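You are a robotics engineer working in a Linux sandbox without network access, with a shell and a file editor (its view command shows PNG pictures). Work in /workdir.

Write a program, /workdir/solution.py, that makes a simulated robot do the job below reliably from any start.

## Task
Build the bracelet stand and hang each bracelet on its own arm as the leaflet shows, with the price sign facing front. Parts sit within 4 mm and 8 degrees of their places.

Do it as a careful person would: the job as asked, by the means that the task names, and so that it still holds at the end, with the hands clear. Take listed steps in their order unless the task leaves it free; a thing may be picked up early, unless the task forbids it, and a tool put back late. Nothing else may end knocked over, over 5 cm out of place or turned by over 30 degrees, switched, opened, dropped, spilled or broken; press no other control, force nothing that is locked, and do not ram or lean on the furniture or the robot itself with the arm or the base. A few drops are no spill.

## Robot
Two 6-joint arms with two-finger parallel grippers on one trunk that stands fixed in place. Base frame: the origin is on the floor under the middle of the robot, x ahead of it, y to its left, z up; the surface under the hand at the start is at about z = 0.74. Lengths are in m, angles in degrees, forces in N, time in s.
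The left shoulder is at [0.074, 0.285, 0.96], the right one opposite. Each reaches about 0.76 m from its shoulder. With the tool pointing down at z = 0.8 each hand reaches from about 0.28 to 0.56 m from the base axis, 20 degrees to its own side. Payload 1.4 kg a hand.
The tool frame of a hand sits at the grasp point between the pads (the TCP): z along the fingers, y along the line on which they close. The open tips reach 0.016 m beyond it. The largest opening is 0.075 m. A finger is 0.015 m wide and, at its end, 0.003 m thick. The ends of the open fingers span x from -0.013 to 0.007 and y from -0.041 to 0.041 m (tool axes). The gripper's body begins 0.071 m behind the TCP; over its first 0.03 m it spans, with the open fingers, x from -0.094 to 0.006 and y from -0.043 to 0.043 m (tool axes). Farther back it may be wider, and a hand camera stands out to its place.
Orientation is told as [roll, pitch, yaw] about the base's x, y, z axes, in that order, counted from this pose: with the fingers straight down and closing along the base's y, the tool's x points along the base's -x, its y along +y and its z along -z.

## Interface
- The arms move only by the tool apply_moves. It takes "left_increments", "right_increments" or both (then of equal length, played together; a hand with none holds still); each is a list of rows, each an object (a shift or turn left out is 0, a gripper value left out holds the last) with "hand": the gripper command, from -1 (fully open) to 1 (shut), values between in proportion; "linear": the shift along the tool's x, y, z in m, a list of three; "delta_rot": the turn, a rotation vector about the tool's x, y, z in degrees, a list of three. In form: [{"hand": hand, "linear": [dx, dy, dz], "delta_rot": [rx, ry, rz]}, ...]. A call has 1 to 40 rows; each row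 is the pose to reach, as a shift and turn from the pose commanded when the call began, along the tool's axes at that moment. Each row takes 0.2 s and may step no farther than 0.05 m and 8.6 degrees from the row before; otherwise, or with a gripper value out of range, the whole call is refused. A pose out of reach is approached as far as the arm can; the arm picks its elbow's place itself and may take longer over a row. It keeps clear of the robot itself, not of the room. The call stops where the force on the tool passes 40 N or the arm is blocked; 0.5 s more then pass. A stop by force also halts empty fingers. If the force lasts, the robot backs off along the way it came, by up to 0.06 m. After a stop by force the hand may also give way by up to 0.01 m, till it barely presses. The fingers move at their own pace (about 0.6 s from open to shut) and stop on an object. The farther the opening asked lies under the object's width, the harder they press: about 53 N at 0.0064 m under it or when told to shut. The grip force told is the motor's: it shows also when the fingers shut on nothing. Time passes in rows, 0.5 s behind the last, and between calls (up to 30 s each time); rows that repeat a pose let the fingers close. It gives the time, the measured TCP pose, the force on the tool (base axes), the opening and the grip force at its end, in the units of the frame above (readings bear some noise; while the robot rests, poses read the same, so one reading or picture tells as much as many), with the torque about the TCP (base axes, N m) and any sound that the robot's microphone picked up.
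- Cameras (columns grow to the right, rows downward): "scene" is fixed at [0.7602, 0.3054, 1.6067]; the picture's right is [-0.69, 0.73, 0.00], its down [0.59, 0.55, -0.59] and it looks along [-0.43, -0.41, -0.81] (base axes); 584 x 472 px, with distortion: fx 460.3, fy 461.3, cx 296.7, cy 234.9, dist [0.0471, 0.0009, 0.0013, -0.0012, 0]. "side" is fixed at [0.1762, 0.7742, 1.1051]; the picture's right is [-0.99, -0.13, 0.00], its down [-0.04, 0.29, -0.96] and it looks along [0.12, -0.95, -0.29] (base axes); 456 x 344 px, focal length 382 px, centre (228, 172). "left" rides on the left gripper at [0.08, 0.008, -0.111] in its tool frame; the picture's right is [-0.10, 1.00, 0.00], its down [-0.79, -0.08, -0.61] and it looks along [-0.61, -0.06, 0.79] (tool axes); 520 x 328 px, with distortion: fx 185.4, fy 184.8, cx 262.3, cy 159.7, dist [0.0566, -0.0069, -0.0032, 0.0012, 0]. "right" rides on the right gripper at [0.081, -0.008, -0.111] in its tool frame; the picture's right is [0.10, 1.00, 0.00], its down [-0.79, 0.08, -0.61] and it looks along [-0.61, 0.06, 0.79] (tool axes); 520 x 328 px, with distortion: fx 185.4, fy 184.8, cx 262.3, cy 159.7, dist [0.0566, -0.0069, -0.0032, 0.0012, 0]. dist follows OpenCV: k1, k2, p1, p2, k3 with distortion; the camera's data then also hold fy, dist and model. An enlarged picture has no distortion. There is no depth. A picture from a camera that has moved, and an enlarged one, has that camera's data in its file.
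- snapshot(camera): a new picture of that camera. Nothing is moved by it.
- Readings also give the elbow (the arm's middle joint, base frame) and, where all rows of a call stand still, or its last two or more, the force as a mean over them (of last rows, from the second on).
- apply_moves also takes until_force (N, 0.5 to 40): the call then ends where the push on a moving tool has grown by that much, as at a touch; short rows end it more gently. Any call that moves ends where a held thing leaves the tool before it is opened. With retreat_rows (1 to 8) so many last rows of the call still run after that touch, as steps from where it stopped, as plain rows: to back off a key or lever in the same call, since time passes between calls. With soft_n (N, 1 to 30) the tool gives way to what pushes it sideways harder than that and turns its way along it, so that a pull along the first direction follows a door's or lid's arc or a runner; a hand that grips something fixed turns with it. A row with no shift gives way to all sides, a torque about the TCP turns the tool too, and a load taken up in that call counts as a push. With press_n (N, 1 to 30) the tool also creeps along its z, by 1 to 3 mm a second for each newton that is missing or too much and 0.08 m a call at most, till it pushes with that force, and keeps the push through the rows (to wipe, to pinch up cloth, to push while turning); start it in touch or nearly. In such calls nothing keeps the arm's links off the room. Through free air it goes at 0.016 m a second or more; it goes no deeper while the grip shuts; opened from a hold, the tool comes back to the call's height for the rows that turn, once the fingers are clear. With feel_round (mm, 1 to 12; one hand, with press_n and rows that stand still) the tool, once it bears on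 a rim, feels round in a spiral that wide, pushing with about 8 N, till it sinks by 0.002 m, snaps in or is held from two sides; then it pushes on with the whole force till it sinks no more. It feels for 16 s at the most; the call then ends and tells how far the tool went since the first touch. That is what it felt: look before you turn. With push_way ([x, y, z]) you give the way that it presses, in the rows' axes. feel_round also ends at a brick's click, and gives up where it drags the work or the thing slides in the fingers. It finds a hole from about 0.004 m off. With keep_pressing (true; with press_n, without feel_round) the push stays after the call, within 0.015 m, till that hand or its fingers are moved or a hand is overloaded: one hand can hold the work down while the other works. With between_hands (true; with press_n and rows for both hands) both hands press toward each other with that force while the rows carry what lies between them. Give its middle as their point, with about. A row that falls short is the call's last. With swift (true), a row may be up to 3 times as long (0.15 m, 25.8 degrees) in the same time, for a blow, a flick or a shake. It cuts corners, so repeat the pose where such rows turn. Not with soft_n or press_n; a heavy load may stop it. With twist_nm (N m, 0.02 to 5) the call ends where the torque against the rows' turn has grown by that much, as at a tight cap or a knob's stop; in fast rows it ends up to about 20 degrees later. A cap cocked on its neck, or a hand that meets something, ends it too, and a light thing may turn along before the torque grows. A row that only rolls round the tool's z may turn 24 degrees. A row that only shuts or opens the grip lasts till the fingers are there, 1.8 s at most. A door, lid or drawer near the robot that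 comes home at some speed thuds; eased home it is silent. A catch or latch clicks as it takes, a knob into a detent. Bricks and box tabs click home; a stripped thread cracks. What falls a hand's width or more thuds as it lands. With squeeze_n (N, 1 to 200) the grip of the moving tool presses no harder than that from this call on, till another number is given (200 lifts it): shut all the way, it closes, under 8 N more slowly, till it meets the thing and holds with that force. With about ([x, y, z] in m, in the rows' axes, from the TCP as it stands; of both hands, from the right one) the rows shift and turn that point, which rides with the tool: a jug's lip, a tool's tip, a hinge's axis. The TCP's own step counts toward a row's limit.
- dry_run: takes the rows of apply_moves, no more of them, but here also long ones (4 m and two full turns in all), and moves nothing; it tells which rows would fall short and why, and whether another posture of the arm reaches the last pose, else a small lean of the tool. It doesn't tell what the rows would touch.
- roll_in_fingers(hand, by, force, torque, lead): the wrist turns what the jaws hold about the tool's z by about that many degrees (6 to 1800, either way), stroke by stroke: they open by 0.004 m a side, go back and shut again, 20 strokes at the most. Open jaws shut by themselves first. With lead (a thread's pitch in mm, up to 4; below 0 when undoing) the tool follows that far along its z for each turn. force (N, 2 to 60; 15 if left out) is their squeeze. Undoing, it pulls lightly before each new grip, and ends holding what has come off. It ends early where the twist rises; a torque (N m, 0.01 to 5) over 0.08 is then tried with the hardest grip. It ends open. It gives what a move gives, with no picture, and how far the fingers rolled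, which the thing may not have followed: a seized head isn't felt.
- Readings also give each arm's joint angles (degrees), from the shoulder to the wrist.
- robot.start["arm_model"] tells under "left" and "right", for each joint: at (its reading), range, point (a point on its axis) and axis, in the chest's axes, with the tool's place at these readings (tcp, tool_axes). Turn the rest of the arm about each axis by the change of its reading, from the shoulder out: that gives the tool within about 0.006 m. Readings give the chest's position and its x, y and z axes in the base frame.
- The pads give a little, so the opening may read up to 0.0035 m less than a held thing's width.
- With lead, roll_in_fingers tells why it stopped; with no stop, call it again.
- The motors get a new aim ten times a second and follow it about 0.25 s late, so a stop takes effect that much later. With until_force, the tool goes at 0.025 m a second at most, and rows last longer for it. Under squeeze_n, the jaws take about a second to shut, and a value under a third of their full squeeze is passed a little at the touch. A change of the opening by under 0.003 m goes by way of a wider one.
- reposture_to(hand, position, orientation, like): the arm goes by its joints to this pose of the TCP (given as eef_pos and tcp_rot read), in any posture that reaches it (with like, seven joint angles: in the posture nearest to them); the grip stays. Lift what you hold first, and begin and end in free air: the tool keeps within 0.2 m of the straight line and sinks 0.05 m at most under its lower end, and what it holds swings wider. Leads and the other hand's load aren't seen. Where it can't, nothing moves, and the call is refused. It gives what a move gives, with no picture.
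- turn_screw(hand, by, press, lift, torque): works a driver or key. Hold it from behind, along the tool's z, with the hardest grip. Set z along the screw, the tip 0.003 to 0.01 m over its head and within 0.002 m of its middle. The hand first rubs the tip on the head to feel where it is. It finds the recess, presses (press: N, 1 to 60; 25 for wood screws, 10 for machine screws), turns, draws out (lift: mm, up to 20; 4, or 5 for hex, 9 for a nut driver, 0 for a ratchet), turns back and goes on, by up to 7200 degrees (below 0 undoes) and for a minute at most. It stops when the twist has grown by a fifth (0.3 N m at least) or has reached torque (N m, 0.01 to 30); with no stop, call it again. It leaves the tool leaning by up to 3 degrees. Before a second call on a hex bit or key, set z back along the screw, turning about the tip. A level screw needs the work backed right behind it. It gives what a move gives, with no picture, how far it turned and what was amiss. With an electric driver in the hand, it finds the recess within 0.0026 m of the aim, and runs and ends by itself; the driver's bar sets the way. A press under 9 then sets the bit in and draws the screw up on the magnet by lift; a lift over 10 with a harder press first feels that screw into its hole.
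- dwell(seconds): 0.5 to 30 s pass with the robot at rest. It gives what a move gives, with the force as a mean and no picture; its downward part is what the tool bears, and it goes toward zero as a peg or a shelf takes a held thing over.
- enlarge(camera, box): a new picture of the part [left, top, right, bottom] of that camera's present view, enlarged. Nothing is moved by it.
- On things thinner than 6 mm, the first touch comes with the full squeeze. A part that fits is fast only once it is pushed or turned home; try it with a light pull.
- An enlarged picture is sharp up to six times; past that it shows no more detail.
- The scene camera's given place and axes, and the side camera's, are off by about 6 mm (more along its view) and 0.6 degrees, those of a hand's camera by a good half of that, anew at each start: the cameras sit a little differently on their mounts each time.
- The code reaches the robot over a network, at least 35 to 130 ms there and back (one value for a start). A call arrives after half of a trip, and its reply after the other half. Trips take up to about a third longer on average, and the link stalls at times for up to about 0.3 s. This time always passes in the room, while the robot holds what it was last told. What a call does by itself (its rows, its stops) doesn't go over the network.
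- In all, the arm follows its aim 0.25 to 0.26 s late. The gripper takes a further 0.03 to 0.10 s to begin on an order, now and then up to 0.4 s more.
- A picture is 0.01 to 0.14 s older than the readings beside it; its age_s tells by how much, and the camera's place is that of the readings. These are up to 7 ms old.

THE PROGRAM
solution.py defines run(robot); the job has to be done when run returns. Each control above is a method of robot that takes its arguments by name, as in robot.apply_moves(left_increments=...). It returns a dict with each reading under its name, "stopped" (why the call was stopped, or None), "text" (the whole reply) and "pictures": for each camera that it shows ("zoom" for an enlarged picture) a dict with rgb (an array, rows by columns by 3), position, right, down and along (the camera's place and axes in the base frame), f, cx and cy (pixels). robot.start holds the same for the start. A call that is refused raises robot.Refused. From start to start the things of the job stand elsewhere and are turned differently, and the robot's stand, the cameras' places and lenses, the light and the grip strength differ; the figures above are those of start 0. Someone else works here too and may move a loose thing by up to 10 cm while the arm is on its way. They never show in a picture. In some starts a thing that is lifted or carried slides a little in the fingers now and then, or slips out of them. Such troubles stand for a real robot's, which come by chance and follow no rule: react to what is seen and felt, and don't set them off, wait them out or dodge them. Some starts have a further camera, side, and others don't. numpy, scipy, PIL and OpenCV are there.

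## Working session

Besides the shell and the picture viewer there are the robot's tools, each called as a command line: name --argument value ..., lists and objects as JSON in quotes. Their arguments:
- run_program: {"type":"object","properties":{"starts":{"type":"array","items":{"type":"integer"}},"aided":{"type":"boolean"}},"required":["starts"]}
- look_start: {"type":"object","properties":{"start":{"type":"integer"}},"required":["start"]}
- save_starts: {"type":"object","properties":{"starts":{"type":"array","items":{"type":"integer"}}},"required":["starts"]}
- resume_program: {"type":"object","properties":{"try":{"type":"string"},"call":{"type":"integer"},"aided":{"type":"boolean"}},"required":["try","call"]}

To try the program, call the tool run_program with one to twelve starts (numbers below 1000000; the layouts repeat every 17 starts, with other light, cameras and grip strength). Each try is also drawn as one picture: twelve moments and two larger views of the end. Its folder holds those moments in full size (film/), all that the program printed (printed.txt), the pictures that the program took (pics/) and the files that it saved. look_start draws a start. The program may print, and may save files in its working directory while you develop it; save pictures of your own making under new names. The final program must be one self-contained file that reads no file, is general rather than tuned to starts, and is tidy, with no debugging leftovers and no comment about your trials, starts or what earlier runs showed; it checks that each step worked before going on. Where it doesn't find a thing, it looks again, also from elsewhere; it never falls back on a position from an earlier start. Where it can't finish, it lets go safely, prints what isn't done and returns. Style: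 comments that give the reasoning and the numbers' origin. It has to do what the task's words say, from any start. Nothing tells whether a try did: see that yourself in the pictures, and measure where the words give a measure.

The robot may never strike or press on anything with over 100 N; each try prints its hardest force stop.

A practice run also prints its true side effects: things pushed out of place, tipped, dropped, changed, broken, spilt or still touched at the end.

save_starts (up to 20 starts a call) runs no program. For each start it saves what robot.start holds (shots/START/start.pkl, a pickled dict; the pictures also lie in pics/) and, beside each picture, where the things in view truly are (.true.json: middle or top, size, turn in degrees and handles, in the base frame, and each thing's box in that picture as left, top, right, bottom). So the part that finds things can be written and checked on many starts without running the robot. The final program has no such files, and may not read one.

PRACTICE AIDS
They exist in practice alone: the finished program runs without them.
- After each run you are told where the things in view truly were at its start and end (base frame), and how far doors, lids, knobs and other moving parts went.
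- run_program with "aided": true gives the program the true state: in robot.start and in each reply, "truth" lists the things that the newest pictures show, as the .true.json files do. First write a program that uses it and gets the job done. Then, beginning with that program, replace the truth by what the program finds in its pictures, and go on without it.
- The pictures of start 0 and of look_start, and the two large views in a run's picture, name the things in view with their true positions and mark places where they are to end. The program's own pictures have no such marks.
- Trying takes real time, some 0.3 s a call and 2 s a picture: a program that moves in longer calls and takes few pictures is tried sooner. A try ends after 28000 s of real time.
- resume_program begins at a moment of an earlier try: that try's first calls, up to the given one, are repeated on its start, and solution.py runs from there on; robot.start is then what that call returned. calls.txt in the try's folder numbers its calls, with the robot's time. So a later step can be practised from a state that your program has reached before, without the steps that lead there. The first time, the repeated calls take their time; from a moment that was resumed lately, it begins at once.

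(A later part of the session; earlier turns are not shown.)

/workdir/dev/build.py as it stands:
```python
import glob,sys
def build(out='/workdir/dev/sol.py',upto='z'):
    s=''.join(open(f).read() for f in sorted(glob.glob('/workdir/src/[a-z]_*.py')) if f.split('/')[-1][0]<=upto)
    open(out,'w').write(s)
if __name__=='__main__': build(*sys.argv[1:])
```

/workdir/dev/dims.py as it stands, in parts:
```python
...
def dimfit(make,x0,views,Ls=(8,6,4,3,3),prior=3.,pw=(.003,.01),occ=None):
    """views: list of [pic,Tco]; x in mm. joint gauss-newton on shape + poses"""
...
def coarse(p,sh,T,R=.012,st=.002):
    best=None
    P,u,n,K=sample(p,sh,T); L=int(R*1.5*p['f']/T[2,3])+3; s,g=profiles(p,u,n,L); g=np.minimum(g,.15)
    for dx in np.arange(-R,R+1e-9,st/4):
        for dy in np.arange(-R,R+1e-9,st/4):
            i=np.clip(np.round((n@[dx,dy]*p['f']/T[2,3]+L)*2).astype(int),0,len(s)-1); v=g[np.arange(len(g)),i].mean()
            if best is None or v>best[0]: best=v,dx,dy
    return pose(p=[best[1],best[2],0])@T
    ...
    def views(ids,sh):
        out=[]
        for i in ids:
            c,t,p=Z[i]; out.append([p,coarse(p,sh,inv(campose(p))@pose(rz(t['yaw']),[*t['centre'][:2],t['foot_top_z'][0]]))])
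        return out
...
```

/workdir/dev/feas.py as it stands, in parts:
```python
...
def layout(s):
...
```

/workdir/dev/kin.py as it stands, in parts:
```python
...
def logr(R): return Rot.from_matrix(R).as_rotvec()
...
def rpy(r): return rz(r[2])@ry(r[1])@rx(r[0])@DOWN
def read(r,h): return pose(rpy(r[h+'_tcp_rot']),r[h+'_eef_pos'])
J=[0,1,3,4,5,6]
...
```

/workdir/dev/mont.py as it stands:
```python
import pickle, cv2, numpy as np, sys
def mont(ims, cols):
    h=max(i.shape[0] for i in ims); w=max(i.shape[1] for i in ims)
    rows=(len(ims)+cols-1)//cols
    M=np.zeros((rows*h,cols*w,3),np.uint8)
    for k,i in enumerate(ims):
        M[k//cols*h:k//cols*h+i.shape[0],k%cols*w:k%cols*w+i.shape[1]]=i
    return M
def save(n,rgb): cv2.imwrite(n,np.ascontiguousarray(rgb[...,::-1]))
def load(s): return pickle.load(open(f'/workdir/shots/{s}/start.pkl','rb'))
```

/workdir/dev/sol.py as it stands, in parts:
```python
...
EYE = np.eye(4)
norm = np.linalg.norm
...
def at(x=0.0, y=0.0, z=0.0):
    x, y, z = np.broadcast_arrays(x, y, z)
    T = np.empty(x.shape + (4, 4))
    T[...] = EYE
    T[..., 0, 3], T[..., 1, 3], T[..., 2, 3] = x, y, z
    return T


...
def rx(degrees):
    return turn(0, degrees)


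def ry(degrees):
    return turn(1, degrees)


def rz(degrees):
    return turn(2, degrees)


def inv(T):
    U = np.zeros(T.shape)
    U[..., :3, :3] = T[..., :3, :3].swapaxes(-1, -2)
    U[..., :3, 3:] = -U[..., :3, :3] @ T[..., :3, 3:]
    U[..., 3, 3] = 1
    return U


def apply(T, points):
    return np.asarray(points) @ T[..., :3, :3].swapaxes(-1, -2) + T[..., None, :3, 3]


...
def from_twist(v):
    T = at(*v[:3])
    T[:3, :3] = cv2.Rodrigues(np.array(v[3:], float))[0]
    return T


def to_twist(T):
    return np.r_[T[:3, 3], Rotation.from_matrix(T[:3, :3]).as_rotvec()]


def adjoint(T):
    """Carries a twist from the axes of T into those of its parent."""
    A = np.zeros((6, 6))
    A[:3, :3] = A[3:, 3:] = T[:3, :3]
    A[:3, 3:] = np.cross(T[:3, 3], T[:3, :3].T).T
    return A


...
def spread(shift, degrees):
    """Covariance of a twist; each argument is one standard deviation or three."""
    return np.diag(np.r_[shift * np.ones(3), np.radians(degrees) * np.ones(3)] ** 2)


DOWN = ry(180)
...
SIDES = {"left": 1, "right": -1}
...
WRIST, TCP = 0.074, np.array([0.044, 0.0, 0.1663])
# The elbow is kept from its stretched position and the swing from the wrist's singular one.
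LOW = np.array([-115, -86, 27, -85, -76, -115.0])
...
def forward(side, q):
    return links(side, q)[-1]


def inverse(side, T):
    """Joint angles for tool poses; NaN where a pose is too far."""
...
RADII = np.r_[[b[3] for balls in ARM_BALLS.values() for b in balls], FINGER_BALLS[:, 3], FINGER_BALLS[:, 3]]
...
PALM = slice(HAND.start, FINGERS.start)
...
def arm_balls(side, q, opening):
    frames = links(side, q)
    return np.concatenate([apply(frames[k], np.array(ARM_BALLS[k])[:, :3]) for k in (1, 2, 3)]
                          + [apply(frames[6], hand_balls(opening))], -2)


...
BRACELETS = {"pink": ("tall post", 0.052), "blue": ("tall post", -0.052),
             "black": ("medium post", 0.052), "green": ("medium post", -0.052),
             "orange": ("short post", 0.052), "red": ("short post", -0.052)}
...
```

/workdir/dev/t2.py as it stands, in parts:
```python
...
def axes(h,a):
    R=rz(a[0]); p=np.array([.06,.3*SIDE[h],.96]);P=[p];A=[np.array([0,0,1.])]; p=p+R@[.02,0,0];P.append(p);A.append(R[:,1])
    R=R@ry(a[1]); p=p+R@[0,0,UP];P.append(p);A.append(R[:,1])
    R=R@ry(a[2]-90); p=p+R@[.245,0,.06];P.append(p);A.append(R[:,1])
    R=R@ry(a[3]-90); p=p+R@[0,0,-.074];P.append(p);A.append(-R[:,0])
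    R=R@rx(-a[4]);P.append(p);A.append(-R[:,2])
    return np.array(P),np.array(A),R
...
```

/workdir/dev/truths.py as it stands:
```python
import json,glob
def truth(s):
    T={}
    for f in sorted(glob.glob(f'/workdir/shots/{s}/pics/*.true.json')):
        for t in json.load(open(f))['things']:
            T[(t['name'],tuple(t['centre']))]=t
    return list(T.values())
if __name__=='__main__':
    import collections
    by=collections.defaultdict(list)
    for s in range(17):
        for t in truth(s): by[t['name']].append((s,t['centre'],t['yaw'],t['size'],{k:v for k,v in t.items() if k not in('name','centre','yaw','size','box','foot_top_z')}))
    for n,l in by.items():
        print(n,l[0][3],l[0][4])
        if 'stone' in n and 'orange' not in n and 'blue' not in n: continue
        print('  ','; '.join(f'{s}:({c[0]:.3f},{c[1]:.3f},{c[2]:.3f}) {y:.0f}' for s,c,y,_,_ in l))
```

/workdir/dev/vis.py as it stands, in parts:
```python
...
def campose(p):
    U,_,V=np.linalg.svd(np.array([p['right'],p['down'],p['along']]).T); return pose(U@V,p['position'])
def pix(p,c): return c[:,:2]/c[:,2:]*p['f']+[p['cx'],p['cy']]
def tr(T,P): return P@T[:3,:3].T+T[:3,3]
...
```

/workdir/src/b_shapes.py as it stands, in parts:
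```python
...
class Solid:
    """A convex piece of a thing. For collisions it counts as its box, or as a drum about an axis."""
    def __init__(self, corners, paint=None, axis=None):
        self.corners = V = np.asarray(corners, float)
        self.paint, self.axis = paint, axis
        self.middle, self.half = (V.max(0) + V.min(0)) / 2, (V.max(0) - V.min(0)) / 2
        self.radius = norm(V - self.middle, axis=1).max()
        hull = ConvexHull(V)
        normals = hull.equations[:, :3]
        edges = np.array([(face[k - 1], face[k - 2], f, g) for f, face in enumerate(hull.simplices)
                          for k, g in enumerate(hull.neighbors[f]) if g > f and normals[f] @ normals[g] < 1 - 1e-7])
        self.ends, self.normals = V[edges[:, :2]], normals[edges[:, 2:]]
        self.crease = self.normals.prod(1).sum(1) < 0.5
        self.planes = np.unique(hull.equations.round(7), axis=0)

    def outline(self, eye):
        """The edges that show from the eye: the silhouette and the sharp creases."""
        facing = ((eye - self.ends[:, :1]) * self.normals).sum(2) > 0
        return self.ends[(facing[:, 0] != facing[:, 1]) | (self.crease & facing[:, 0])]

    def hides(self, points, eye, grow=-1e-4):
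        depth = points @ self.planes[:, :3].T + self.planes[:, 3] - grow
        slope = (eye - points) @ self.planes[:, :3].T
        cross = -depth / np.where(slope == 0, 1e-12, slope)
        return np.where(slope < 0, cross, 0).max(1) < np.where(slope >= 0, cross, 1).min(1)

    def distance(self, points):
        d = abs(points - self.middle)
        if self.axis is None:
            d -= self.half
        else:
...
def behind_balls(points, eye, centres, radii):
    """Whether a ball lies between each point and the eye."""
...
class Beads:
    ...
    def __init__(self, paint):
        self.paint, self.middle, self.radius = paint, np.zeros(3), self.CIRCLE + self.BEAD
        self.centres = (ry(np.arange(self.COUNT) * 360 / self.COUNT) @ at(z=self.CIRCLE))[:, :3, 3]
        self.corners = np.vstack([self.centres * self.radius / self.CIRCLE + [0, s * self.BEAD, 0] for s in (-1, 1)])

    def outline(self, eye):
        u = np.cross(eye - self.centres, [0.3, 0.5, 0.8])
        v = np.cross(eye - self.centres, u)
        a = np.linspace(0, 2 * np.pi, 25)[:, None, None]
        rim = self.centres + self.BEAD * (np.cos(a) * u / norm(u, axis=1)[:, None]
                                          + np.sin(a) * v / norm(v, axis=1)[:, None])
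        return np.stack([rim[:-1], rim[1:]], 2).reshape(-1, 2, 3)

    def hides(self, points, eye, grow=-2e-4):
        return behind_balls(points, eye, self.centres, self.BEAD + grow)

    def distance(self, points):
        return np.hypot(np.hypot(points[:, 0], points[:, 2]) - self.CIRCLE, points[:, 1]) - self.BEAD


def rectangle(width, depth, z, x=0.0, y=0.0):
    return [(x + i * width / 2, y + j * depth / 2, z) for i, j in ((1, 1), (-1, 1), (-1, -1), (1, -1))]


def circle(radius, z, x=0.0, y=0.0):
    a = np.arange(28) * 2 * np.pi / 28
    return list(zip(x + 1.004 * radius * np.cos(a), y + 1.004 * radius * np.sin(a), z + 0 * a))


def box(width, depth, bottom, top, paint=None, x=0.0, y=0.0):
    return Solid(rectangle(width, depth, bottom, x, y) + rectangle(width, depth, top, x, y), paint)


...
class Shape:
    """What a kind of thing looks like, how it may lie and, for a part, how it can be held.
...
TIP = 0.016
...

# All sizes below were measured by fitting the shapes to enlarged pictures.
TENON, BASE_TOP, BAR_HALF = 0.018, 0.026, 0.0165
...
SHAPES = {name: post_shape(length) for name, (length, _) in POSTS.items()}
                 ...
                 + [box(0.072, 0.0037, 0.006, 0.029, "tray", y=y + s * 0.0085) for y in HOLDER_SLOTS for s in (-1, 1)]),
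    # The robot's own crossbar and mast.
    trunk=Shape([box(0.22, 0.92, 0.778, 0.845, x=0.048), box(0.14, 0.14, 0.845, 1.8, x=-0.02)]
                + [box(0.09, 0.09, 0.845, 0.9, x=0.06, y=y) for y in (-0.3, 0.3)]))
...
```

```bash
cd /workdir/src; python - <<'E'
s=open('b_shapes.py').read()
s=s.replace('''    def outline(self, eye):
        edges = [s.outline(eye) for s in self.solids]
        edges += [np.stack([m, np.roll(m, 1, 0)], 1) for m in self.marks
                  if np.cross(m[1] - m[0], m[2] - m[1]) @ (eye - m[0]) > 0]
        return np.vstack(edges)
''','''    def outline(self, eye):
        """Rows of (start, end, a point inside) for the edges that may show from the eye."""
        edges = [s.outline(eye) for s in self.solids]
        edges += [np.stack([m, np.roll(m, 1, 0), 0 * m + m.mean(0)], 1) for m in self.marks
                  if np.cross(m[1] - m[0], m[2] - m[1]) @ (eye - m[0]) > 0]
        return np.vstack(edges)

    def hides(self, points, eye, grow=-2e-4):
        """Whether the shape, grown by so much, lies between each point and the eye."""
        hidden = np.zeros(len(points), bool)
        near = np.flatnonzero(behind_balls(points, eye, self.middle[None], self.radius + abs(grow)))
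        for solid in self.solids if len(near) else ():
            hidden[near] |= solid.hides(points[near], eye, grow)
        return hidden
''')
s=s.replace('''        self.ends, self.normals = V[edges[:, :2]], normals[edges[:, 2:]]
''','''        self.edges = np.stack([V[edges[:, 0]], V[edges[:, 1]], np.tile(V.mean(0), (len(edges), 1))], 1)
        self.normals = normals[edges[:, 2:]]
''')
s=s.replace("((eye - self.ends[:, :1]) * self.normals)","((eye - self.edges[:, :1]) * self.normals)").replace("return self.ends[(facing","return self.edges[(facing")
s=s.replace("def hides(self, points, eye, grow=-1e-4):","def hides(self, points, eye, grow):").replace('''    def hides(self, points, eye, grow=-2e-4):
        return behind_balls''','''    def hides(self, points, eye, grow):
        return behind_balls''')
s=s.replace("return np.stack([rim[:-1], rim[1:]], 2).reshape(-1, 2, 3)","return np.stack([rim[:-1], rim[1:], 0 * rim[1:] + self.centres], 2).reshape(-1, 3, 3)")
s=s.replace("        self.radius = norm(V - self.middle, axis=1).max()\n        hull","        hull").replace("self.paint, self.middle, self.radius = paint, np.zeros(3), self.CIRCLE + self.BEAD","self.paint = paint").replace("self.centres * self.radius / self.CIRCLE","self.centres * (1 + self.BEAD / self.CIRCLE)")
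s=s.replace('''    # The robot's own crossbar and mast.
''','''    # The leaflet leans back from its lower edge, which lies along x.
    leaflet=Shape([Solid(apply(rx(60), rectangle(0.42, 0.3, 0, y=0.15) + rectangle(0.42, 0.3, -0.002, y=0.15)), "linen")]),
    # A finger and the palm, in the tool's frame, with the finger's pad at y = 0.
    finger=Shape([Solid([(0.007, 0, TIP), (-0.005, 0, TIP), (0.007, 0.003, TIP), (-0.005, 0.003, TIP),
                         (0.007, 0, -0.016), (-0.034, 0, -0.016), (0.007, 0.012, -0.016)]),
                  Solid([(x, y, z) for z, back, thick in ((-0.016, -0.034, 0.012), (-0.058, -0.1, 0.036))
                         for x in (0.007, back) for y in (0, thick)])]),
    palm=Shape([box(0.104, 0.15, -0.087, -0.056, x=-0.043), box(0.064, 0.064, -0.2, -0.087, x=-0.044)]),
    # The robot's own crossbar and mast.
''')
open('b_shapes.py','w').write(s)
E
cat > c_world.py <<'E'


# ------------------------------------------------------------------------------------ what is where

class Node:
    """A pose that the filter estimates, relative to a parent node or to the robot's base."""

    def __init__(self, world, local, covariance, parent=None):
        self.world, self.local, self.parent = world, local, parent
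        self.index = world.enter(self, covariance)

    @property
    def pose(self):
        return self.local if self.parent is None else self.parent.pose @ self.local

    def jacobian(self):
        """How the state's errors move this node, as a twist in the base frame."""
        J = self.world.zeros() if self.parent is None else self.parent.jacobian()
        J[:, self.index] += adjoint(self.pose)
        return J

    def correct(self, step):
        self.local = self.local @ from_twist(step[self.index])

    def loosen(self, covariance):
        self.world.P[self.index, self.index] += covariance

    def attach(self, parent):
        """Lets the node ride on another parent from now on, keeping all that is known of its pose."""
        pose, J = self.pose, self.jacobian()
        if parent is not None:
            J -= parent.jacobian()
        self.world.replace(self.index, adjoint(inv(pose)) @ J)
        self.parent, self.local = parent, pose if parent is None else inv(parent.pose) @ pose

    def put(self, local, covariance, parent=None):
        """Forgets the pose and starts anew from this one."""
        self.world.replace(self.index, self.world.zeros())
        self.parent, self.local = parent, local
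        self.loosen(covariance)

    def relative(self, other):
        """Jacobian of this node's pose against another's, in this node's axes."""
        return adjoint(inv(self.pose)) @ (self.jacobian() - other.jacobian())


class Body(Node):
    """A thing on the table. since is the number of the first picture that can show it where it is."""

    def __init__(self, world, kind, local, covariance, parent=None):
        super().__init__(world, local, covariance, parent)
        self.kind, self.shape, self.since = kind, SHAPES[kind], 0
        world.bodies.append(self)


class Fingertip:
    """A finger as a thing to be seen: matching it ties the hand's camera to the pads."""
    shape, kind = SHAPES["fingertip"], "fingertip"

    def __init__(self, arm, sign):
        self.arm, self.sign = arm, sign

    @property
    def pose(self):
        return self.arm.pose @ np.diag([1.0, self.sign, 1, 1]) @ at(y=self.arm.opening / 2)

    def relative(self, other):
        mirror = np.diag([1.0, self.sign, 1, self.sign, 1, self.sign])
        frame = self.arm.pose @ at(y=self.sign * self.arm.opening / 2)
        return mirror @ adjoint(inv(frame)) @ (self.arm.jacobian() - other.jacobian())


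class Arm:
    """An arm as the filter sees it: true joint = reading + constant bias + wander - backlash."""
    # Standard deviations and backlash in degrees, from pictures of a fixed thing in many postures.
    BIAS = np.array([0.5, 0.7, 0.8, 3.0, 1.5, 3.5])
    WANDER = np.array([0.2, 0.25, 0.25, 0.35, 0.3, 0.25])
    BACKLASH = np.array([0.15, 0.04, 0.06, 0.17, 0.16, 0.18])

    def __init__(self, world, name, reading):
        self.world, self.name, self.side = world, name, SIDES[name]
        self.bias, self.wander, self.heading = np.zeros(6), np.zeros(6), np.zeros(6)
        self.index = world.enter(self, np.diag(np.radians(np.r_[self.BIAS, self.WANDER]) ** 2))
        self.wander_index = slice(self.index.start + 6, self.index.stop)
        self.q = inverse(self.side, self.read_pose(reading))
        self.seen_q, self.seen_heading = self.q, np.full(6, 3.0)
        self.read(reading)
        self.held = None

    def read_pose(self, reading):
        roll, pitch, yaw = reading[self.name + "_tcp_rot"]
        return at(*reading[self.name + "_eef_pos"]) @ rz(yaw) @ ry(pitch) @ rx(roll) @ DOWN

    def read(self, reading):
        q = inverse(self.side, self.read_pose(reading))
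        if not np.isnan(q).any():
            self.follow(q)
        self.opening = reading[self.name + "_grip_width"]
        self.grip_force = reading[self.name + "_grip_force"]
        self.pose = forward(self.side, self.q + self.error)

    def follow(self, q):
        self.heading = np.clip(self.heading + (q - self.q) / 0.17, -1, 1)
        self.q = q

    @property
    def error(self):
        return self.bias + self.wander - self.BACKLASH * self.heading

    def age(self):
        """Forgets as much of the wander as the arm's travel since the last picture warrants."""
        keep = np.exp(-0.5 * (norm(self.q - self.seen_q) / 30) ** 2)
        fresh = self.WANDER ** 2 * (1 - keep ** 2) + (0.3 * self.BACKLASH * (self.heading - self.seen_heading)) ** 2
        P, i = self.world.P, self.wander_index
        P[i] *= keep
        P[:, i] *= keep
        P[i, i] += np.diag(fresh + 0.004 ** 2) * np.radians(1) ** 2
        self.wander *= keep
        self.seen_q, self.seen_heading = self.q, self.heading
        self.pose = forward(self.side, self.q + self.error)

    def jacobian(self):
        J = self.world.zeros()
        J[:, self.index] = np.tile(jacobian(self.side, self.q + self.error), 2)
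        return J

    def correct(self, step):
        step = np.degrees(step[self.index])
        self.bias, self.wander = self.bias + step[:6], self.wander + step[6:]
        self.pose = forward(self.side, self.q + self.error)

    def joints(self, poses):
        """The readings at which the hand truly has these poses."""
        return inverse(self.side, poses) - self.error

    def balls(self, q=None, opening=None):
        return arm_balls(self.side, (self.q if q is None else q) + self.error,
                         self.opening if opening is None else opening)


def camera_pose(picture):
    T = at(*picture["position"])
    u, _, v = np.linalg.svd(np.array([picture["right"], picture["down"], picture["along"]]).T)
    T[:3, :3] = u @ v
    return T


class World:
    """The Kalman filter over all nodes."""
    SIZE = 480

    def __init__(self, start):
        self.P, self.owners = np.zeros((self.SIZE, self.SIZE)), [None] * self.SIZE
        self.bodies, self.views, self.count = [], [], 0
        self.arms = [Arm(self, name, start) for name in SIDES]
        self.cameras, self.lenses = {}, start["pictures"]
        # The mounts' errors are those that the robot's description gives, largest along the view.
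        for name, picture in start["pictures"].items():
            arm = next((a for a in self.arms if a.name == name), None)
            self.cameras[name] = (
                Node(self, camera_pose(picture), spread([0.006, 0.006, 0.012], 0.6)) if arm is None else
                Node(self, inv(arm.read_pose(start)) @ camera_pose(picture), spread([0.003, 0.003, 0.005], 0.4), arm))

    def zeros(self):
        return np.zeros((6, self.SIZE))

    def enter(self, owner, covariance):
        n = len(covariance)
        first = next(i for i in range(0, self.SIZE, 6) if not any(self.owners[i:i + n]))
        index = slice(first, first + n)
        self.owners[index] = [owner] * n
        self.P[index, index] = covariance
        return index

    def remove(self, node):
        for body in self.bodies:
            if body.parent is node:
                body.attach(node.parent)
        for group in (self.bodies, self.views):
            if node in group:
                group.remove(node)
        self.replace(node.index, self.zeros())
        self.owners[node.index] = [None] * 6

    def replace(self, index, J):
        """Makes the errors at index equal to J times the present errors."""
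        rows = J @ self.P
        self.P[index], self.P[:, index] = rows, rows.T
        self.P[index, index] = rows @ J.T

    def update(self, A, S, solution, H):
        """Takes in a fit of the quantities A @ state, which had the prior S and gained the information H."""
        PA = self.P @ A.T
        step = PA @ np.linalg.solve(S, solution)
        self.P -= PA @ np.linalg.solve(np.eye(len(S)) + H @ S, H) @ PA.T
        self.P = (self.P + self.P.T) / 2
        for owner in dict.fromkeys(self.owners):
            if owner is not None:
                owner.correct(step)

    def constrain(self, node, other, local, covariance):
        """Takes in that a node has about this pose in the frame of another."""
        A = node.relative(other)
        S, H = A @ self.P @ A.T + 1e-14 * np.eye(6), np.linalg.inv(covariance)
        miss = to_twist(inv(node.pose) @ other.pose @ local)
        self.update(A, S, S @ np.linalg.solve(S + covariance, miss), H)

    def doubt(self, node, other):
        """Covariance of a node's pose against another's."""
        A = node.relative(other)
        return A @ self.P @ A.T

    def obstacles(self, *without):
        held = [arm.held for arm in self.arms]
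        return [(SHAPES["trunk"], EYE)] + [(b.shape, b.pose) for b in self.bodies if b not in without and b not in held]


# ------------------------------------------------------------------------------------------ pictures

class View(Node):
    """An undistorted picture. Its pose stays in the filter, so it can serve for things found later."""

    def __init__(self, world, name, picture):
        for arm in world.arms:
            arm.age()
        camera = world.cameras[name]
        super().__init__(world, EYE, np.zeros((6, 6)), camera)
        self.attach(None)
        self.name, self.number, self.matched = name, world.count, {}
        self.rgb, self.f, self.centre = picture["rgb"], picture["f"], np.array([picture["cx"], picture["cy"]])
        self.size = np.array(self.rgb.shape[1::-1])
        self.log = np.log(self.rgb.astype(np.float32) + 20)
        # The arms as they stood, in the camera's frame; another arm's place is known less well.
        to_camera, self.blinds, balls = inv(self.pose), [], []
        for arm in world.arms:
            own = camera.parent is arm
            self.blinds += [(SHAPES["finger"], to_camera @ Fingertip(arm, sign).pose, 0.0012 if own else 0.003)
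                            for sign in (1, -1)] + [(SHAPES["palm"], to_camera @ arm.pose, 0.003)]
            if not own:
                balls.append(np.c_[apply(to_camera, arm.balls()), RADII][:PALM.start + 7])
        self.blinds.append((SHAPES["trunk"], to_camera, 0.006))
        self.balls = np.vstack(balls)
        world.count += 1
        world.views.append(self)

    def pixels(self, points):
        return points[..., :2] / np.maximum(points[..., 2:], 1e-3) * self.f + self.centre

    def shows(self, points, things, robot=True):
        """Whether points in the camera's frame are in the picture, with no (shape, pose, grow) before them."""
        u = self.pixels(points)
        index = np.flatnonzero((points[:, 2] > 0.02) & (u > 3).all(1) & (u < self.size - 4).all(1))
        if robot:
            index = index[~behind_balls(points[index], np.zeros(3), self.balls[:, :3], self.balls[:, 3])]
        for shape, T, grow in things + self.blinds * robot:
            back = inv(T)
            index = index[~shape.hides(apply(back, points[index]), back[:3, 3], grow)]
        shown = np.zeros(len(points), bool)
        shown[index] = True
        return shown

    def trace(self, shape, T, things, robot=True):
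        """Points 4 pixels apart on a shape's visible edges: in its frame, in the picture, and their normals."""
        edges = shape.outline(inv(T)[:3, 3])
        seen = apply(T, edges)
        depths = np.maximum(seen[:, :2, 2], 0.03).prod(1)
        lengths = norm(np.cross(seen[:, 0], seen[:, 1]), axis=1) / depths * self.f / 4
        ends = np.cumsum(lengths)
        marks = np.arange(0.5, ends[-1])
        i = np.searchsorted(ends, marks)
        points = edges[i, 1] + ((ends[i] - marks) / lengths[i])[:, None] * (edges[i, 0] - edges[i, 1])
        shown = self.shows(apply(T, points), things + [(shape, T, -2e-4)], robot)
        points, i = points[shown], i[shown]
        u = self.pixels(apply(T, points))
        along = self.pixels(apply(T, points + 1e-3 * (edges[i, 1] - edges[i, 0]))) - u
        normals = along[:, ::-1] * [-1, 1] / (norm(along, axis=1)[:, None] + 1e-12)
        outward = (normals * (u - self.pixels(seen[i, 2]))).sum(1, keepdims=True) > 0
        return points, u, np.where(outward, normals, -normals)

    def contrasts(self, u, normals, reach):
        """Steepness of the colour along each normal, every half pixel out to reach on both sides."""
        steps = np.arange(-reach - 2, reach + 2.1, 0.5)
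        across = u[:, None] + steps[:, None] * normals[:, None]
        along = (normals[:, ::-1] * [-1, 1])[:, None]
        profile = sum(cv2.remap(self.log, (across + k * along).astype(np.float32), None, cv2.INTER_LINEAR,
                                borderMode=cv2.BORDER_REPLICATE) for k in (-1.3, 0, 1.3)) / 3
        return steps, 2 * norm(gaussian_filter1d(profile, 1.4, axis=1, order=1, mode="nearest"), axis=2)

    def edges_near(self, u, normals, reach):
        """Offsets and weights of the five strongest edges along each normal."""
        steps, g = self.contrasts(u, normals, reach)
        peaks = np.where((g[:, 1:-1] > g[:, :-2]) & (g[:, 1:-1] >= g[:, 2:]), g[:, 1:-1], 0)
        rows, i = np.arange(len(g))[:, None], np.argsort(-peaks, 1)[:, :5]
        a, b, c = g[rows, i], g[rows, i + 1], g[rows, i + 2]
        strength = peaks[rows, i] ** 2
        # Wood grain and noise stay under some 5 % a pixel.
        return steps[i + 1] + 0.25 * np.clip((a - c) / (a - 2 * b + c - 1e-9), -2, 2), strength / (strength + 0.06 ** 2)


class Match:
    """Fits the poses of some bodies to the edges in one view, within what the filter allows.

    Each body has seven unknowns: its twist against the camera, and by how many pixels its outline is
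    too wide. The last keeps blur and rounded corners from being read as a change of distance.
    """

    def __init__(self, view, bodies):
        world = view.world
        self.view, self.bodies = view, bodies
        to_camera = inv(view.pose)
        self.poses = [to_camera @ b.pose for b in bodies]
        self.others = [(b.shape, to_camera @ b.pose, 0.002) for b in world.bodies
                       if b not in bodies and b.since <= view.number]
        self.A = np.vstack([np.vstack([b.relative(view), np.zeros(world.SIZE)]) for b in bodies])
        pixel = [norm(T[:3, 3]) / view.f for T in self.poses]
        # No shape is true to better than some 0.1 mm, and no picture to better than a part of a pixel.
        self.S = self.A @ world.P @ self.A.T + np.diag(np.concatenate([
            np.r_[[1e-4 + 0.15 * p] * 3, [(1e-4 + 0.15 * p) / b.shape.radius] * 3, 0.3 + 1.2e-4 / p] ** 2
            for b, p in zip(bodies, pixel)]))
        self.x, self.H = np.zeros(len(self.S)), 0 * self.S
        self.support, self.length = np.zeros(len(bodies)), np.zeros(len(bodies), int)
        for sweep in range(3):
            self.sweep(4.0 ** -sweep)

    def moved(self, k):
        return self.poses[k] @ from_twist(self.x[7 * k:7 * k + 6])

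    def slopes(self, T, points, normals):
        """Pixels of the points, and how a twist and a widening move them along their normals."""
        c = apply(T, points)
        g = (np.c_[normals, -(normals * c[:, :2]).sum(1) / c[:, 2]] * self.view.f / c[:, 2:]) @ T[:3, :3]
        return self.view.pixels(c), np.c_[g, np.cross(points, g), np.ones(len(g))]

    def sweep(self, narrow):
        """Finds the edges near the present outlines and settles on them, from coarse to fine."""
        view, found = self.view, {}
        things = [(b.shape, self.moved(k), -2e-4) for k, b in enumerate(self.bodies)]
        for k, body in enumerate(self.bodies):
            T, block = things[k][1], slice(7 * k, 7 * k + 7)
            tip = isinstance(body, Fingertip)
            points, u, normals = view.trace(body.shape, T, self.others + things[:k] + things[k + 1:], not tip)
            keep = points[:, 2] > -0.008 if tip else np.ones(len(points), bool)
            self.length[k], self.support[k] = keep.sum(), 0
            if keep.sum() >= 8:
                points, u, normals = points[keep], u[keep], normals[keep]
                J = self.slopes(T, points, normals)[1]
                sigma = np.clip(narrow * np.sqrt(((J @ self.S[block, block]) * J).sum(1).mean()), 0.8, 14)
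                found[k] = (points, u, normals, sigma, *view.edges_near(u, normals, int(2.5 * sigma) + 1))
        prior = np.linalg.inv(self.S)
        for share in np.linspace(1, 0, 6):
            self.H, pull = 0 * self.S, np.zeros(len(self.S))
            for k, (points, u, normals, sigma, offsets, weights) in found.items():
                block, width = slice(7 * k, 7 * k + 7), max(0.7, sigma * 0.35 ** (1 - share) * 1.3)
                now, J = self.slopes(self.moved(k), points, normals)
                misses = offsets - (((now - u) * normals).sum(1) + self.x[7 * k + 6])[:, None]
                w = weights * np.exp(-0.5 * (misses / width) ** 2)
                total = w.sum(1)
                trust = total / (total + 0.3)
                self.support[k] = (trust > 0.35).mean()
                # Neighbouring points err alike, so each counts as two to three times less sharp than it is.
                Jw = J.T * trust / (1.5 * width) ** 2
                self.H[block, block], pull[block] = Jw @ J, Jw @ ((w * misses).sum(1) / (total + 1e-9))
            self.x += np.linalg.solve(self.H + prior, pull - prior @ self.x)

    def commit(self):
        self.view.world.update(self.A, self.S, self.x, self.H)
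E
python - <<'E'
s=open('/workdir/src/b_shapes.py').read()
s=s.replace('''    # A finger and the palm,''','''    fingertip=Shape([Solid([(0.007, 0, TIP), (-0.005, 0, TIP), (0.007, 0.003, TIP), (-0.005, 0.003, TIP),
                         (0.007, 0, -0.016), (-0.034, 0, -0.016), (0.007, 0.012, -0.016)])]),
    # A finger and the palm,''')
open('/workdir/src/b_shapes.py','w').write(s)
E
cd ../dev; python build.py; cat > dbg.py <<'E'
import cv2,numpy as np,pickle
from mont import mont,save,load
import sol
from sol import *
np.set_printoptions(precision=2,suppress=True,linewidth=200)
def draw(view,bodies=None,z=1,img=None,col=(0,255,255)):
    W=view.world; im=cv2.resize(view.rgb,None,fx=z,fy=z,interpolation=cv2.INTER_CUBIC) if img is None else img
    bodies=W.bodies if bodies is None else bodies; C=inv(view.pose)
    for b in bodies:
        P,u,n=view.trace(b.shape,C@b.pose,[(o.shape,C@o.pose,-2e-4) for o in W.bodies if o is not b],b.kind!='fingertip')
        for x,y in (u+.5)*z-.5: cv2.circle(im,(int(round(x*16)),int(round(y*16))),int(8+4*z),col,-1,cv2.LINE_AA,4)
    return im
def survey(s): return pickle.load(open(f'/workdir/data/survey{s}.pkl','rb'))
E
cat > t9.py <<'E'
from dbg import *
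ims=[]
for s in (3,4,9):
    W=World(load(s))
    for h,k,r,p in survey(s):
        if k not in('open',): continue
        for a in W.arms: a.read(r)
        v=View(W,h,p); arm=W.cameras[h].parent; tips=[Fingertip(arm,1),Fingertip(arm,-1)]; m0=W.cameras[h].local
        m=Match(v,tips); m.commit(); print(s,h,m.support,m.length,m.x[6::7],to_twist(inv(m0)@W.cameras[h].local)*[1e3,1e3,1e3,57,57,57])
        im=draw(v,tips,3)
        for t in tips:
            u=(v.pixels(apply(inv(v.pose)@t.pose,[[0,0,.003]]))[0]*3).astype(int); x0=np.clip(u[0]-130,0,1560-260); ims.append(im[max(u[1]-200,0):u[1]+250,x0:x0+260])
save('../v/a.png',mont(ims,6))
E
python t9.py
```

```text
3 left [0.74 0.65] [98 99] [0.96 0.94] [-0.85 -1.59  8.2   0.28  0.13  0.48]
3 right [0.67 0.58] [ 93 100] [ 0.54 -1.07] [-2.02  0.96  1.63  0.52  0.46 -0.24]
4 left [0.83 0.62] [87 96] [0.72 0.32] [-4.29  2.92  3.08  0.67 -0.38  0.42]
4 right [0.67 0.57] [90 98] [1.57 0.82] [ 1.32 -3.23 -0.06  0.48  0.26  0.13]
9 left [0.71 0.57] [96 92] [1.27 1.11] [ 1.15 -1.89  2.1   0.51 -0.04  0.34]
9 right [0.57 0.61] [ 90 102] [1.49 1.37] [-1.8  -0.93  3.57  0.6   0.26 -0.42]
```

View /workdir/v/a.png

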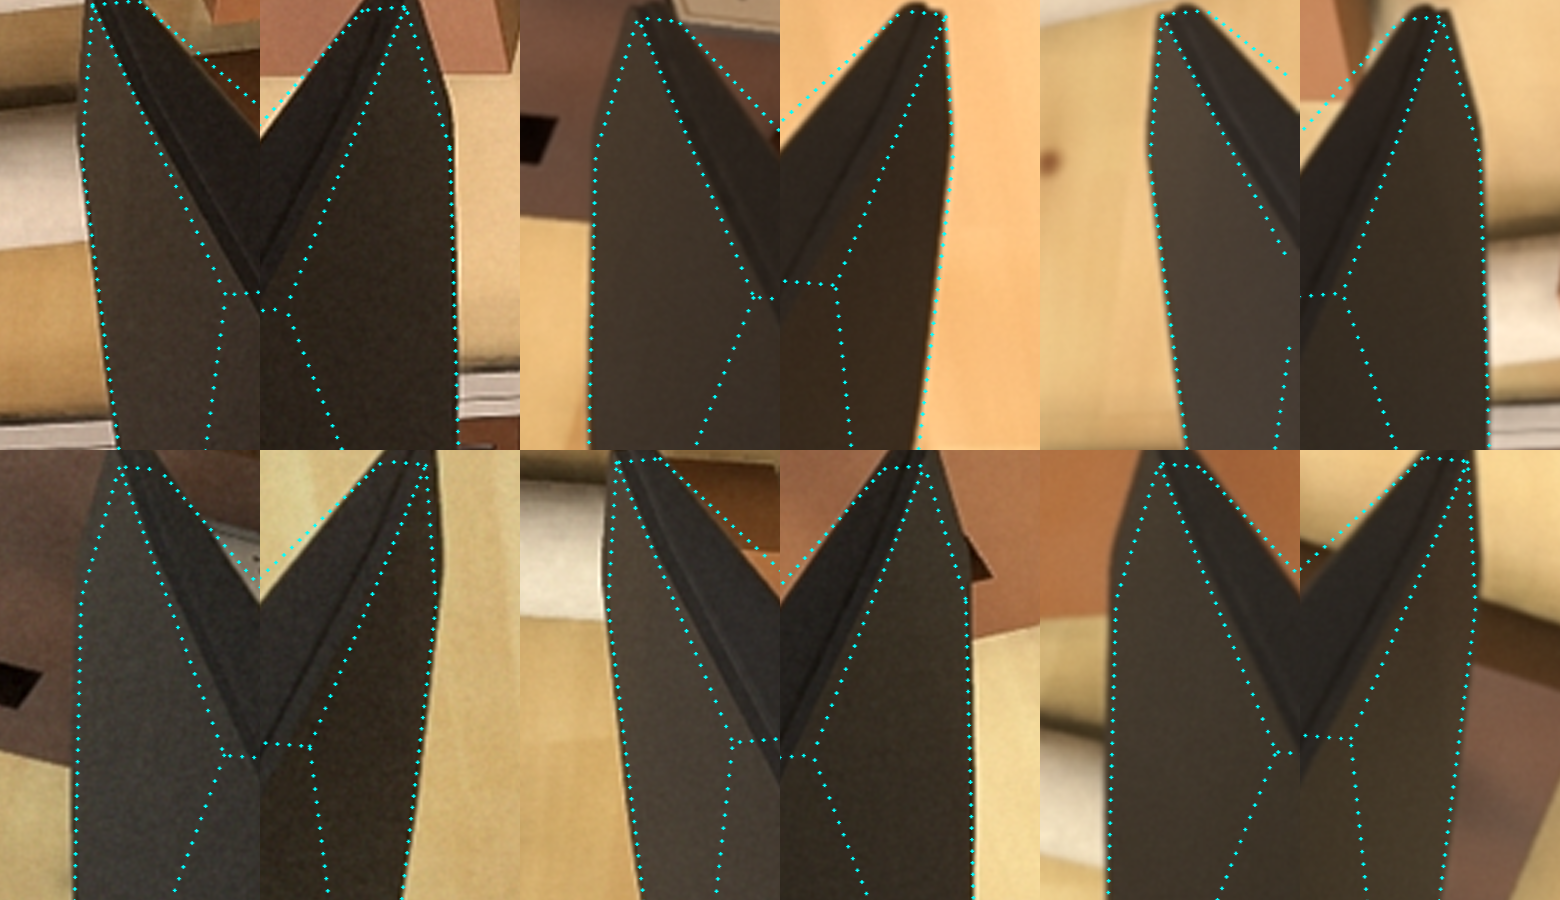

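```bash
cd /workdir/dev; cat > t10.py <<'E'
from dims import *
import pickle
def tip(x):
    zt,x1,x0,t0,xb,t1,xo,zc=x
    S=[]
    for s in(1,-1):
        y=.0375
        S.append(Solid([[a,s*(y+b),c] for a,b,c in[(x1,0,zt),(x0,0,zt),(x1,t0,zt),(x0,t0,zt),(.007,0,-.016),(xb,0,-.016),(xb,.001,-.016),(xo,t1,-.016)]]))
        S[-1].crease[:]=False
    return Shape(S)
V=[]
for s in range(17):
    for h,k,r,p in pickle.load(open(f'../data/survey{s}.pkl','rb')):
        if k=='open':
            T=inv(campose(p))@read(r,h); x0=np.array([16,7,-5,3,-34,10,7,0.])
            V.append([p,coarse(p,tip(x0/1000),T,.008,.002)])
T0=[inv(campose(v[0])) for v in V]
R=[read(r,h) for s in range(17) for h,k,r,p in pickle.load(open(f'../data/survey{s}.pkl','rb')) if k=='open']
x=dimfit(tip,x0,V,Ls=(8,8,6,6,4,4,3,3,3,3),prior=np.array([.01,.01,3,.5,4,3,.01,1]),pw=(.006,.007))
E=np.array([np.r_[(v[1]@inv(t@r))[:3,3]*1e3,np.degrees(logr((v[1]@inv(t@r))[:3,:3]))] for v,t,r in zip(V,T0,R)])
print(E.mean(0),E.std(0))
ims=[]
for p,T in V[6:12]:
    im=draw(p,[(tip(x/1000),T)],3)
    for s in(1,-1):
        u=(pix(p,tr(T,np.array([[0,s*.0375,.01]])))[0]*3).astype(int); x0=np.clip(u[0]-130,0,1560-260); ims.append(im[max(u[1]-150,0):u[1]+170,x0:x0+260])
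save('../v/a.png',mont(ims,6))
E
python t10.py
```

```text
[ 16.02   7.02  -4.5    3.3  -29.46   9.7    6.98   0.  ] +- [0.01 0.01 0.09 0.03 0.1  0.03 0.01 1.  ] 
   [[0.66 0.64 0.41 0.8  0.92 0.97 0.69 0.73 0.81 0.83 0.86 0.78 0.76 0.91 0.93 0.53 0.91 0.85 0.83 0.75 0.52 0.91 0.95 0.57 0.79 0.41 0.82 0.78 0.59 0.95 0.82 0.44 0.79 0.88]
 [0.82 0.55 0.77 0.6  0.61 0.45 0.58 0.73 0.61 0.63 0.64 0.67 0.64 0.58 0.6  0.9  0.61 0.58 0.63 0.68 0.83 0.59 0.54 0.78 0.66 0.51 0.55 0.7  0.71 0.74 0.77 0.86 0.66 0.88]]
[-0.69  2.36  0.04  0.3   0.08  0.03] [2.28 3.11 1.62 0.22 0.31 0.37]
```

View /workdir/v/a.png

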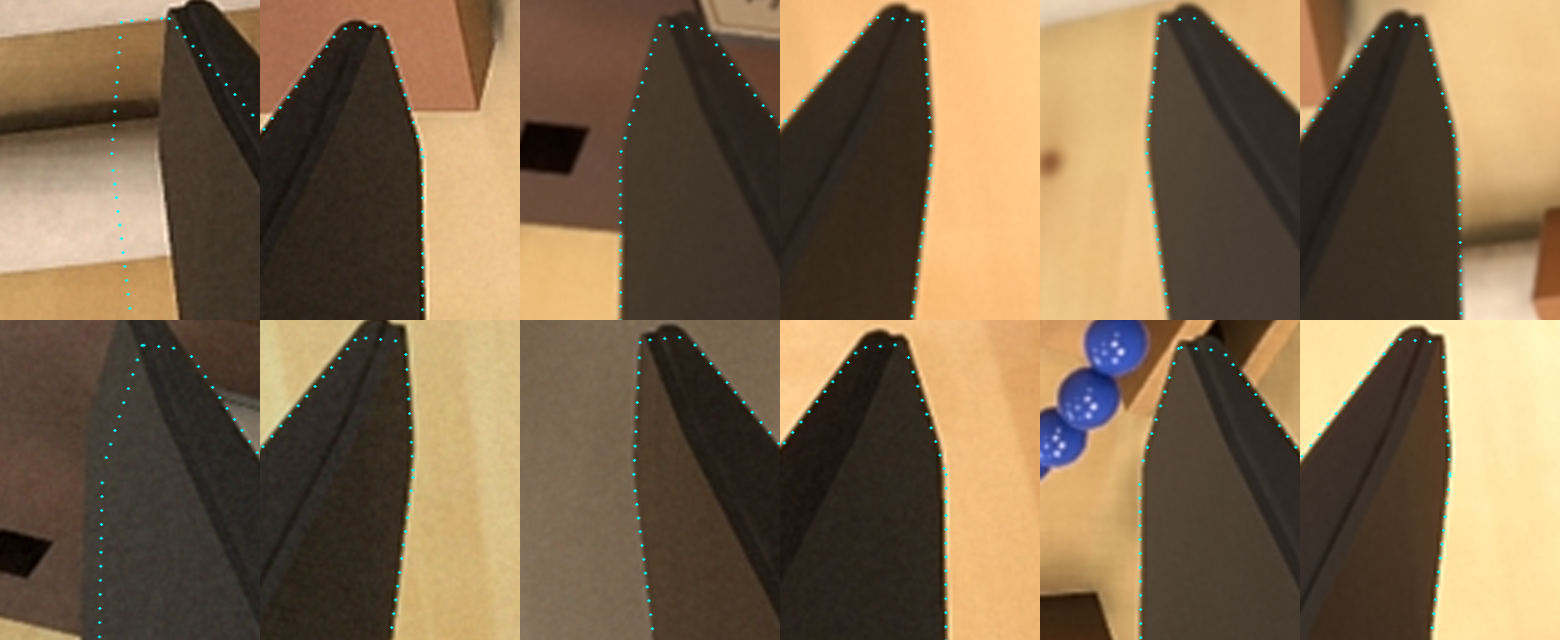

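```bash
cd /workdir/dev; cat > t11.py <<'E'
from dbg import *
from feas import layout
import time,sys
def calibrated(s,verbose=False):
    W=World(load(s)); L=layout(s)
    for n,(k,T) in L.items():
        if k=='trunk': continue
        cov=spread([.0005,.0005,.0002],[.1,.1,.5]) if k not in BRACELETS else spread(.0007,[2,6,.7])
        if k=='holder': cov=spread([.0005,.002,.0002],[.1,.1,.5])
        Body(W,k,T,cov)
    for h,k,r,p in survey(s):
        if k!='view': continue
        for a in W.arms: a.read(r)
        t0=time.time(); v=View(W,h,p); m=Match(v,[b for b in W.bodies]); 
        if verbose: print(h,'%.2fs'%(time.time()-t0),' '.join(f'{b.kind[:3]}{x:.1f}' for b,x,l in zip(m.bodies,m.support,m.length) if l>8),W.cameras[h].parent.bias)
        m.commit(); v.score=(m.support*m.length).sum()/max(m.length.sum(),1)
    return W
if __name__=='__main__':
    W=calibrated(7,True)
    save('../v/a.png',mont([draw(v) for v in W.views[3:12]],3))
    for s in range(17):
        W=calibrated(s); print(s,np.array([v.score for v in W.views]),[a.bias.round(1) for a in W.arms])
E
python t11.py
```

```text
left 0.13s bas1.0 bar1.0 bar1.0 bar0.9 ora0.9 gre1.0 pin0.9 hol0.9 [0. 0. 0. 0. 0. 0.]
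left 0.16s bar1.0 [ 0.36 -0.04 -0.48  1.16  0.11 -2.4 ]
left 0.11s bas1.0 bar1.0 med0.9 bar1.0 ora0.9 gre0.9 pin0.9 hol0.9 rac1.0 [ 0.34  0.02 -0.48  0.99  0.2  -2.42]
left 0.11s bar1.0 bar1.0 bar0.9 ora0.8 gre0.9 pin0.9 hol0.9 [ 0.47  0.17 -0.49  0.92  0.13 -2.13]
left 0.12s bas1.0 bar1.0 bar1.0 bar1.0 ora0.9 gre0.9 pin0.9 hol0.9 [ 0.38  0.38 -0.48  0.77  0.05 -2.14]
left 0.12s bas1.0 bar1.0 bar1.0 bar1.0 red0.8 ora0.9 gre1.0 bla0.9 blu1.0 pin0.8 con1.0 hol1.0 hol1.0 [ 0.51  0.41 -0.48  0.83  0.19 -2.1 ]
left 0.10s bas1.0 bar1.0 hol1.0 [ 0.57  0.39 -0.46  0.89  0.23 -2.04]
right 0.13s bas1.0 sho1.0 bar1.0 bar1.0 red0.9 bla0.9 blu0.9 pin0.9 sig1.0 con1.0 hol0.9 hol0.9 rac1.0 [0. 0. 0. 0. 0. 0.]
right 0.13s bas1.0 sho1.0 med1.0 tal1.0 red1.0 bla0.8 blu0.9 sig1.0 con1.0 hol0.9 rac1.0 [ 0.   -0.37 -0.13 -1.39  0.37  0.68]
right 0.14s bas1.0 sho1.0 bar0.9 med1.0 tal0.9 bar1.0 red0.9 ora0.9 bla0.9 blu0.9 pin0.8 sig1.0 con1.0 hol0.9 hol0.9 rac1.0 [-0.37 -0.97 -0.1  -0.16  0.35  0.18]
right 0.11s bas1.0 bar0.9 med1.0 bar1.0 bla0.9 blu0.8 sig0.8 hol0.9 rac1.0 [-0.26 -1.    0.08 -0.36  0.46  0.41]
right 0.11s bas1.0 bar1.0 bar1.0 ora0.9 gre1.0 pin0.9 hol0.9 [ 0.04 -1.22  0.17 -0.34  0.73  0.65]
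right 0.14s bas1.0 med0.9 bar0.9 tal1.0 red0.9 ora0.9 gre0.9 bla0.9 blu0.9 pin0.8 sig1.0 hol0.9 hol0.9 rac1.0 [ 0.2  -1.27  0.24 -0.36  0.77  0.79]
right 0.13s bas1.0 sho1.0 med1.0 bar1.0 tal1.0 red0.9 bla0.9 blu0.9 sig1.0 con1.0 hol0.9 hol0.9 rac1.0 [ 0.31 -1.13  0.26 -0.46  0.85  0.9 ]
0 [0.95 0.97 0.97 0.91 0.79 0.89 0.89 0.92 0.89 0.97 0.83 0.47 0.51 0.88] [array([ 0.2, -0.7, -0.1, -1.7,  1.1, -1. ]), array([ 0.4,  1.8, -1.3,  2.8, -1.4,  1.8])]
1 [0.94 0.94 0.93 0.9  0.92 0.67 0.94 0.94 0.94 0.94 0.95 0.87 0.91 0.95] [array([ 0.5,  2.3, -0.9,  1.5,  0.5, -1.5]), array([ 0.4,  0.9, -0.1,  0.7,  0.6,  2.1])]
2 [0.94 0.9  0.98 0.91 0.95 0.94 0.92 0.96 0.94 0.96 0.92 1.   0.96 0.95] [array([-0.7, -1.1, -0. , -1.1, -1.2, -1.4]), array([ 0.5, -1.9,  0.8, -1.4, -0.5, -4.2])]
3 [0.92 0.99 0.98 0.95 0.87 0.94 0.95 0.9  0.89 0.95 0.92 0.95 0.9  0.91] [array([-0.2, -0.3,  0.3, -0.8, -0.3, -0.1]), array([-0.9, -0.5, -0.2,  0.1, -2.1,  2.9])]
4 [0.81 0.9  0.96 0.86 0.93 0.9  0.84 0.91 0.87 0.97 0.91 0.97 0.91 0.92] [array([-0.7, -0.2, -0.4, -0.3, -1.3,  0.2]), array([-0.3, -2.1,  0.6, -1.5, -1.4, -0.5])]
5 [0.82 0.   0.96 0.92 0.93 0.92 0.91 0.93 0.94 0.95 0.94 0.69 0.65 0.92] [array([-0.1,  0.7, -0.9,  0.7, -1.6, -1.4]), array([-0.8,  2.4, -1.2,  1.8, -1.4,  1.9])]
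6 [0.91 0.94 0.96 0.88 0.95 0.9  0.89 0.93 0.93 0.97 0.94 0.96 0.93 0.91] [array([ 0.2,  0.3, -0.4,  0.8, -0.1, -0.1]), array([ 0.4,  0.5, -0.3,  0.7,  1.5,  0.6])]
7 [0.94 1.   0.93 0.92 0.94 0.96 0.99 0.94 0.94 0.92 0.95 0.94 0.92 0.95] [array([ 0.5,  0.4, -0.5,  0.9,  0.2, -2.1]), array([ 0.3, -1.2,  0.2, -0.4,  0.9,  0.9])]
8 [0.54 0.5  0.53 0.89 0.65 0.69 0.86 0.94 0.92 0.95 0.95 0.98 0.94 0.95] [array([-0. , -0.6, -0.7, -1.1, -1.4,  3. ]), array([ 0.8,  0.2, -0.3,  0.5,  1.7,  0.7])]
9 [0.92 0.94 0.98 0.95 0.98 0.95 0.96 0.86 0.9  0.94 0.82 0.86 0.9  0.85] [array([-0.1, -0.1, -0.2, -0.2,  0.1,  0.2]), array([-0.3, -0.2, -0.2,  0.2, -0.7, -0.2])]
10 [0.35 0.35 0.37 0.4  0.27 0.34 0.52 0.9  0.93 0.96 0.93 0.97 0.87 0.94] [array([-0.5, -1.1, -0.2,  1.1, -0.9, -1.5]), array([ 0.1,  1.3, -0.6,  0.9,  1. ,  0.5])]
11 [0.95 0.88 0.93 0.93 0.94 0.92 0.93 0.93 0.91 0.94 0.9  0.94 0.95 0.93] [array([-0.2,  1.3, -0.8,  1. , -1.1,  0.1]), array([-0.2, -2.5,  0.5, -1.3, -1.3, -2.5])]
12 [0.91 0.99 0.96 0.95 0.93 0.95 0.95 0.95 0.96 0.99 0.93 0.99 0.96 0.95] [array([-0.2,  0.2, -0.4,  0.6,  0.2,  2.5]), array([ 0. ,  1.2, -0.5,  0.8,  0.1, -0. ])]
13 [0.89 0.99 0.98 0.95 0.91 0.94 0.95 0.91 0.95 0.97 0.92 0.99 0.95 0.92] [array([ 0.3, -0.4,  0.1, -1. ,  0.4, -1.9]), array([ 1.1, -0. , -0.5,  0.4,  2.3,  0.4])]
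14 [0.89 0.93 0.94 0.93 0.97 0.93 0.94 0.75 0.62 0.78 0.68 0.62 0.67 0.78] [array([-0.2, -0.3, -0.1,  0.3,  1. ,  3.1]), array([-0.1, -0.8, -0.4, -1. , -0.1,  1. ])]
15 [0.56 0.79 0.94 0.63 0.42 0.6  0.7  0.91 0.92 0.98 0.94 0.94 0.93 0.92] [array([ 0.5,  1.4, -0.5,  1.1,  2.8, -3. ]), array([ 0.3,  1.4, -1. ,  1.7,  0.8, -0.5])]
16 [0.82 0.73 0.91 0.9  0.82 0.9  0.83 0.9  0.89 0.89 0.93 0.91 0.86 0.88] [array([ 0.3, -1.4,  0.3, -1.5,  1.8,  0.9]), array([-0.4, -0.9, -0.2,  0.1, -0.9,  0.8])]
```

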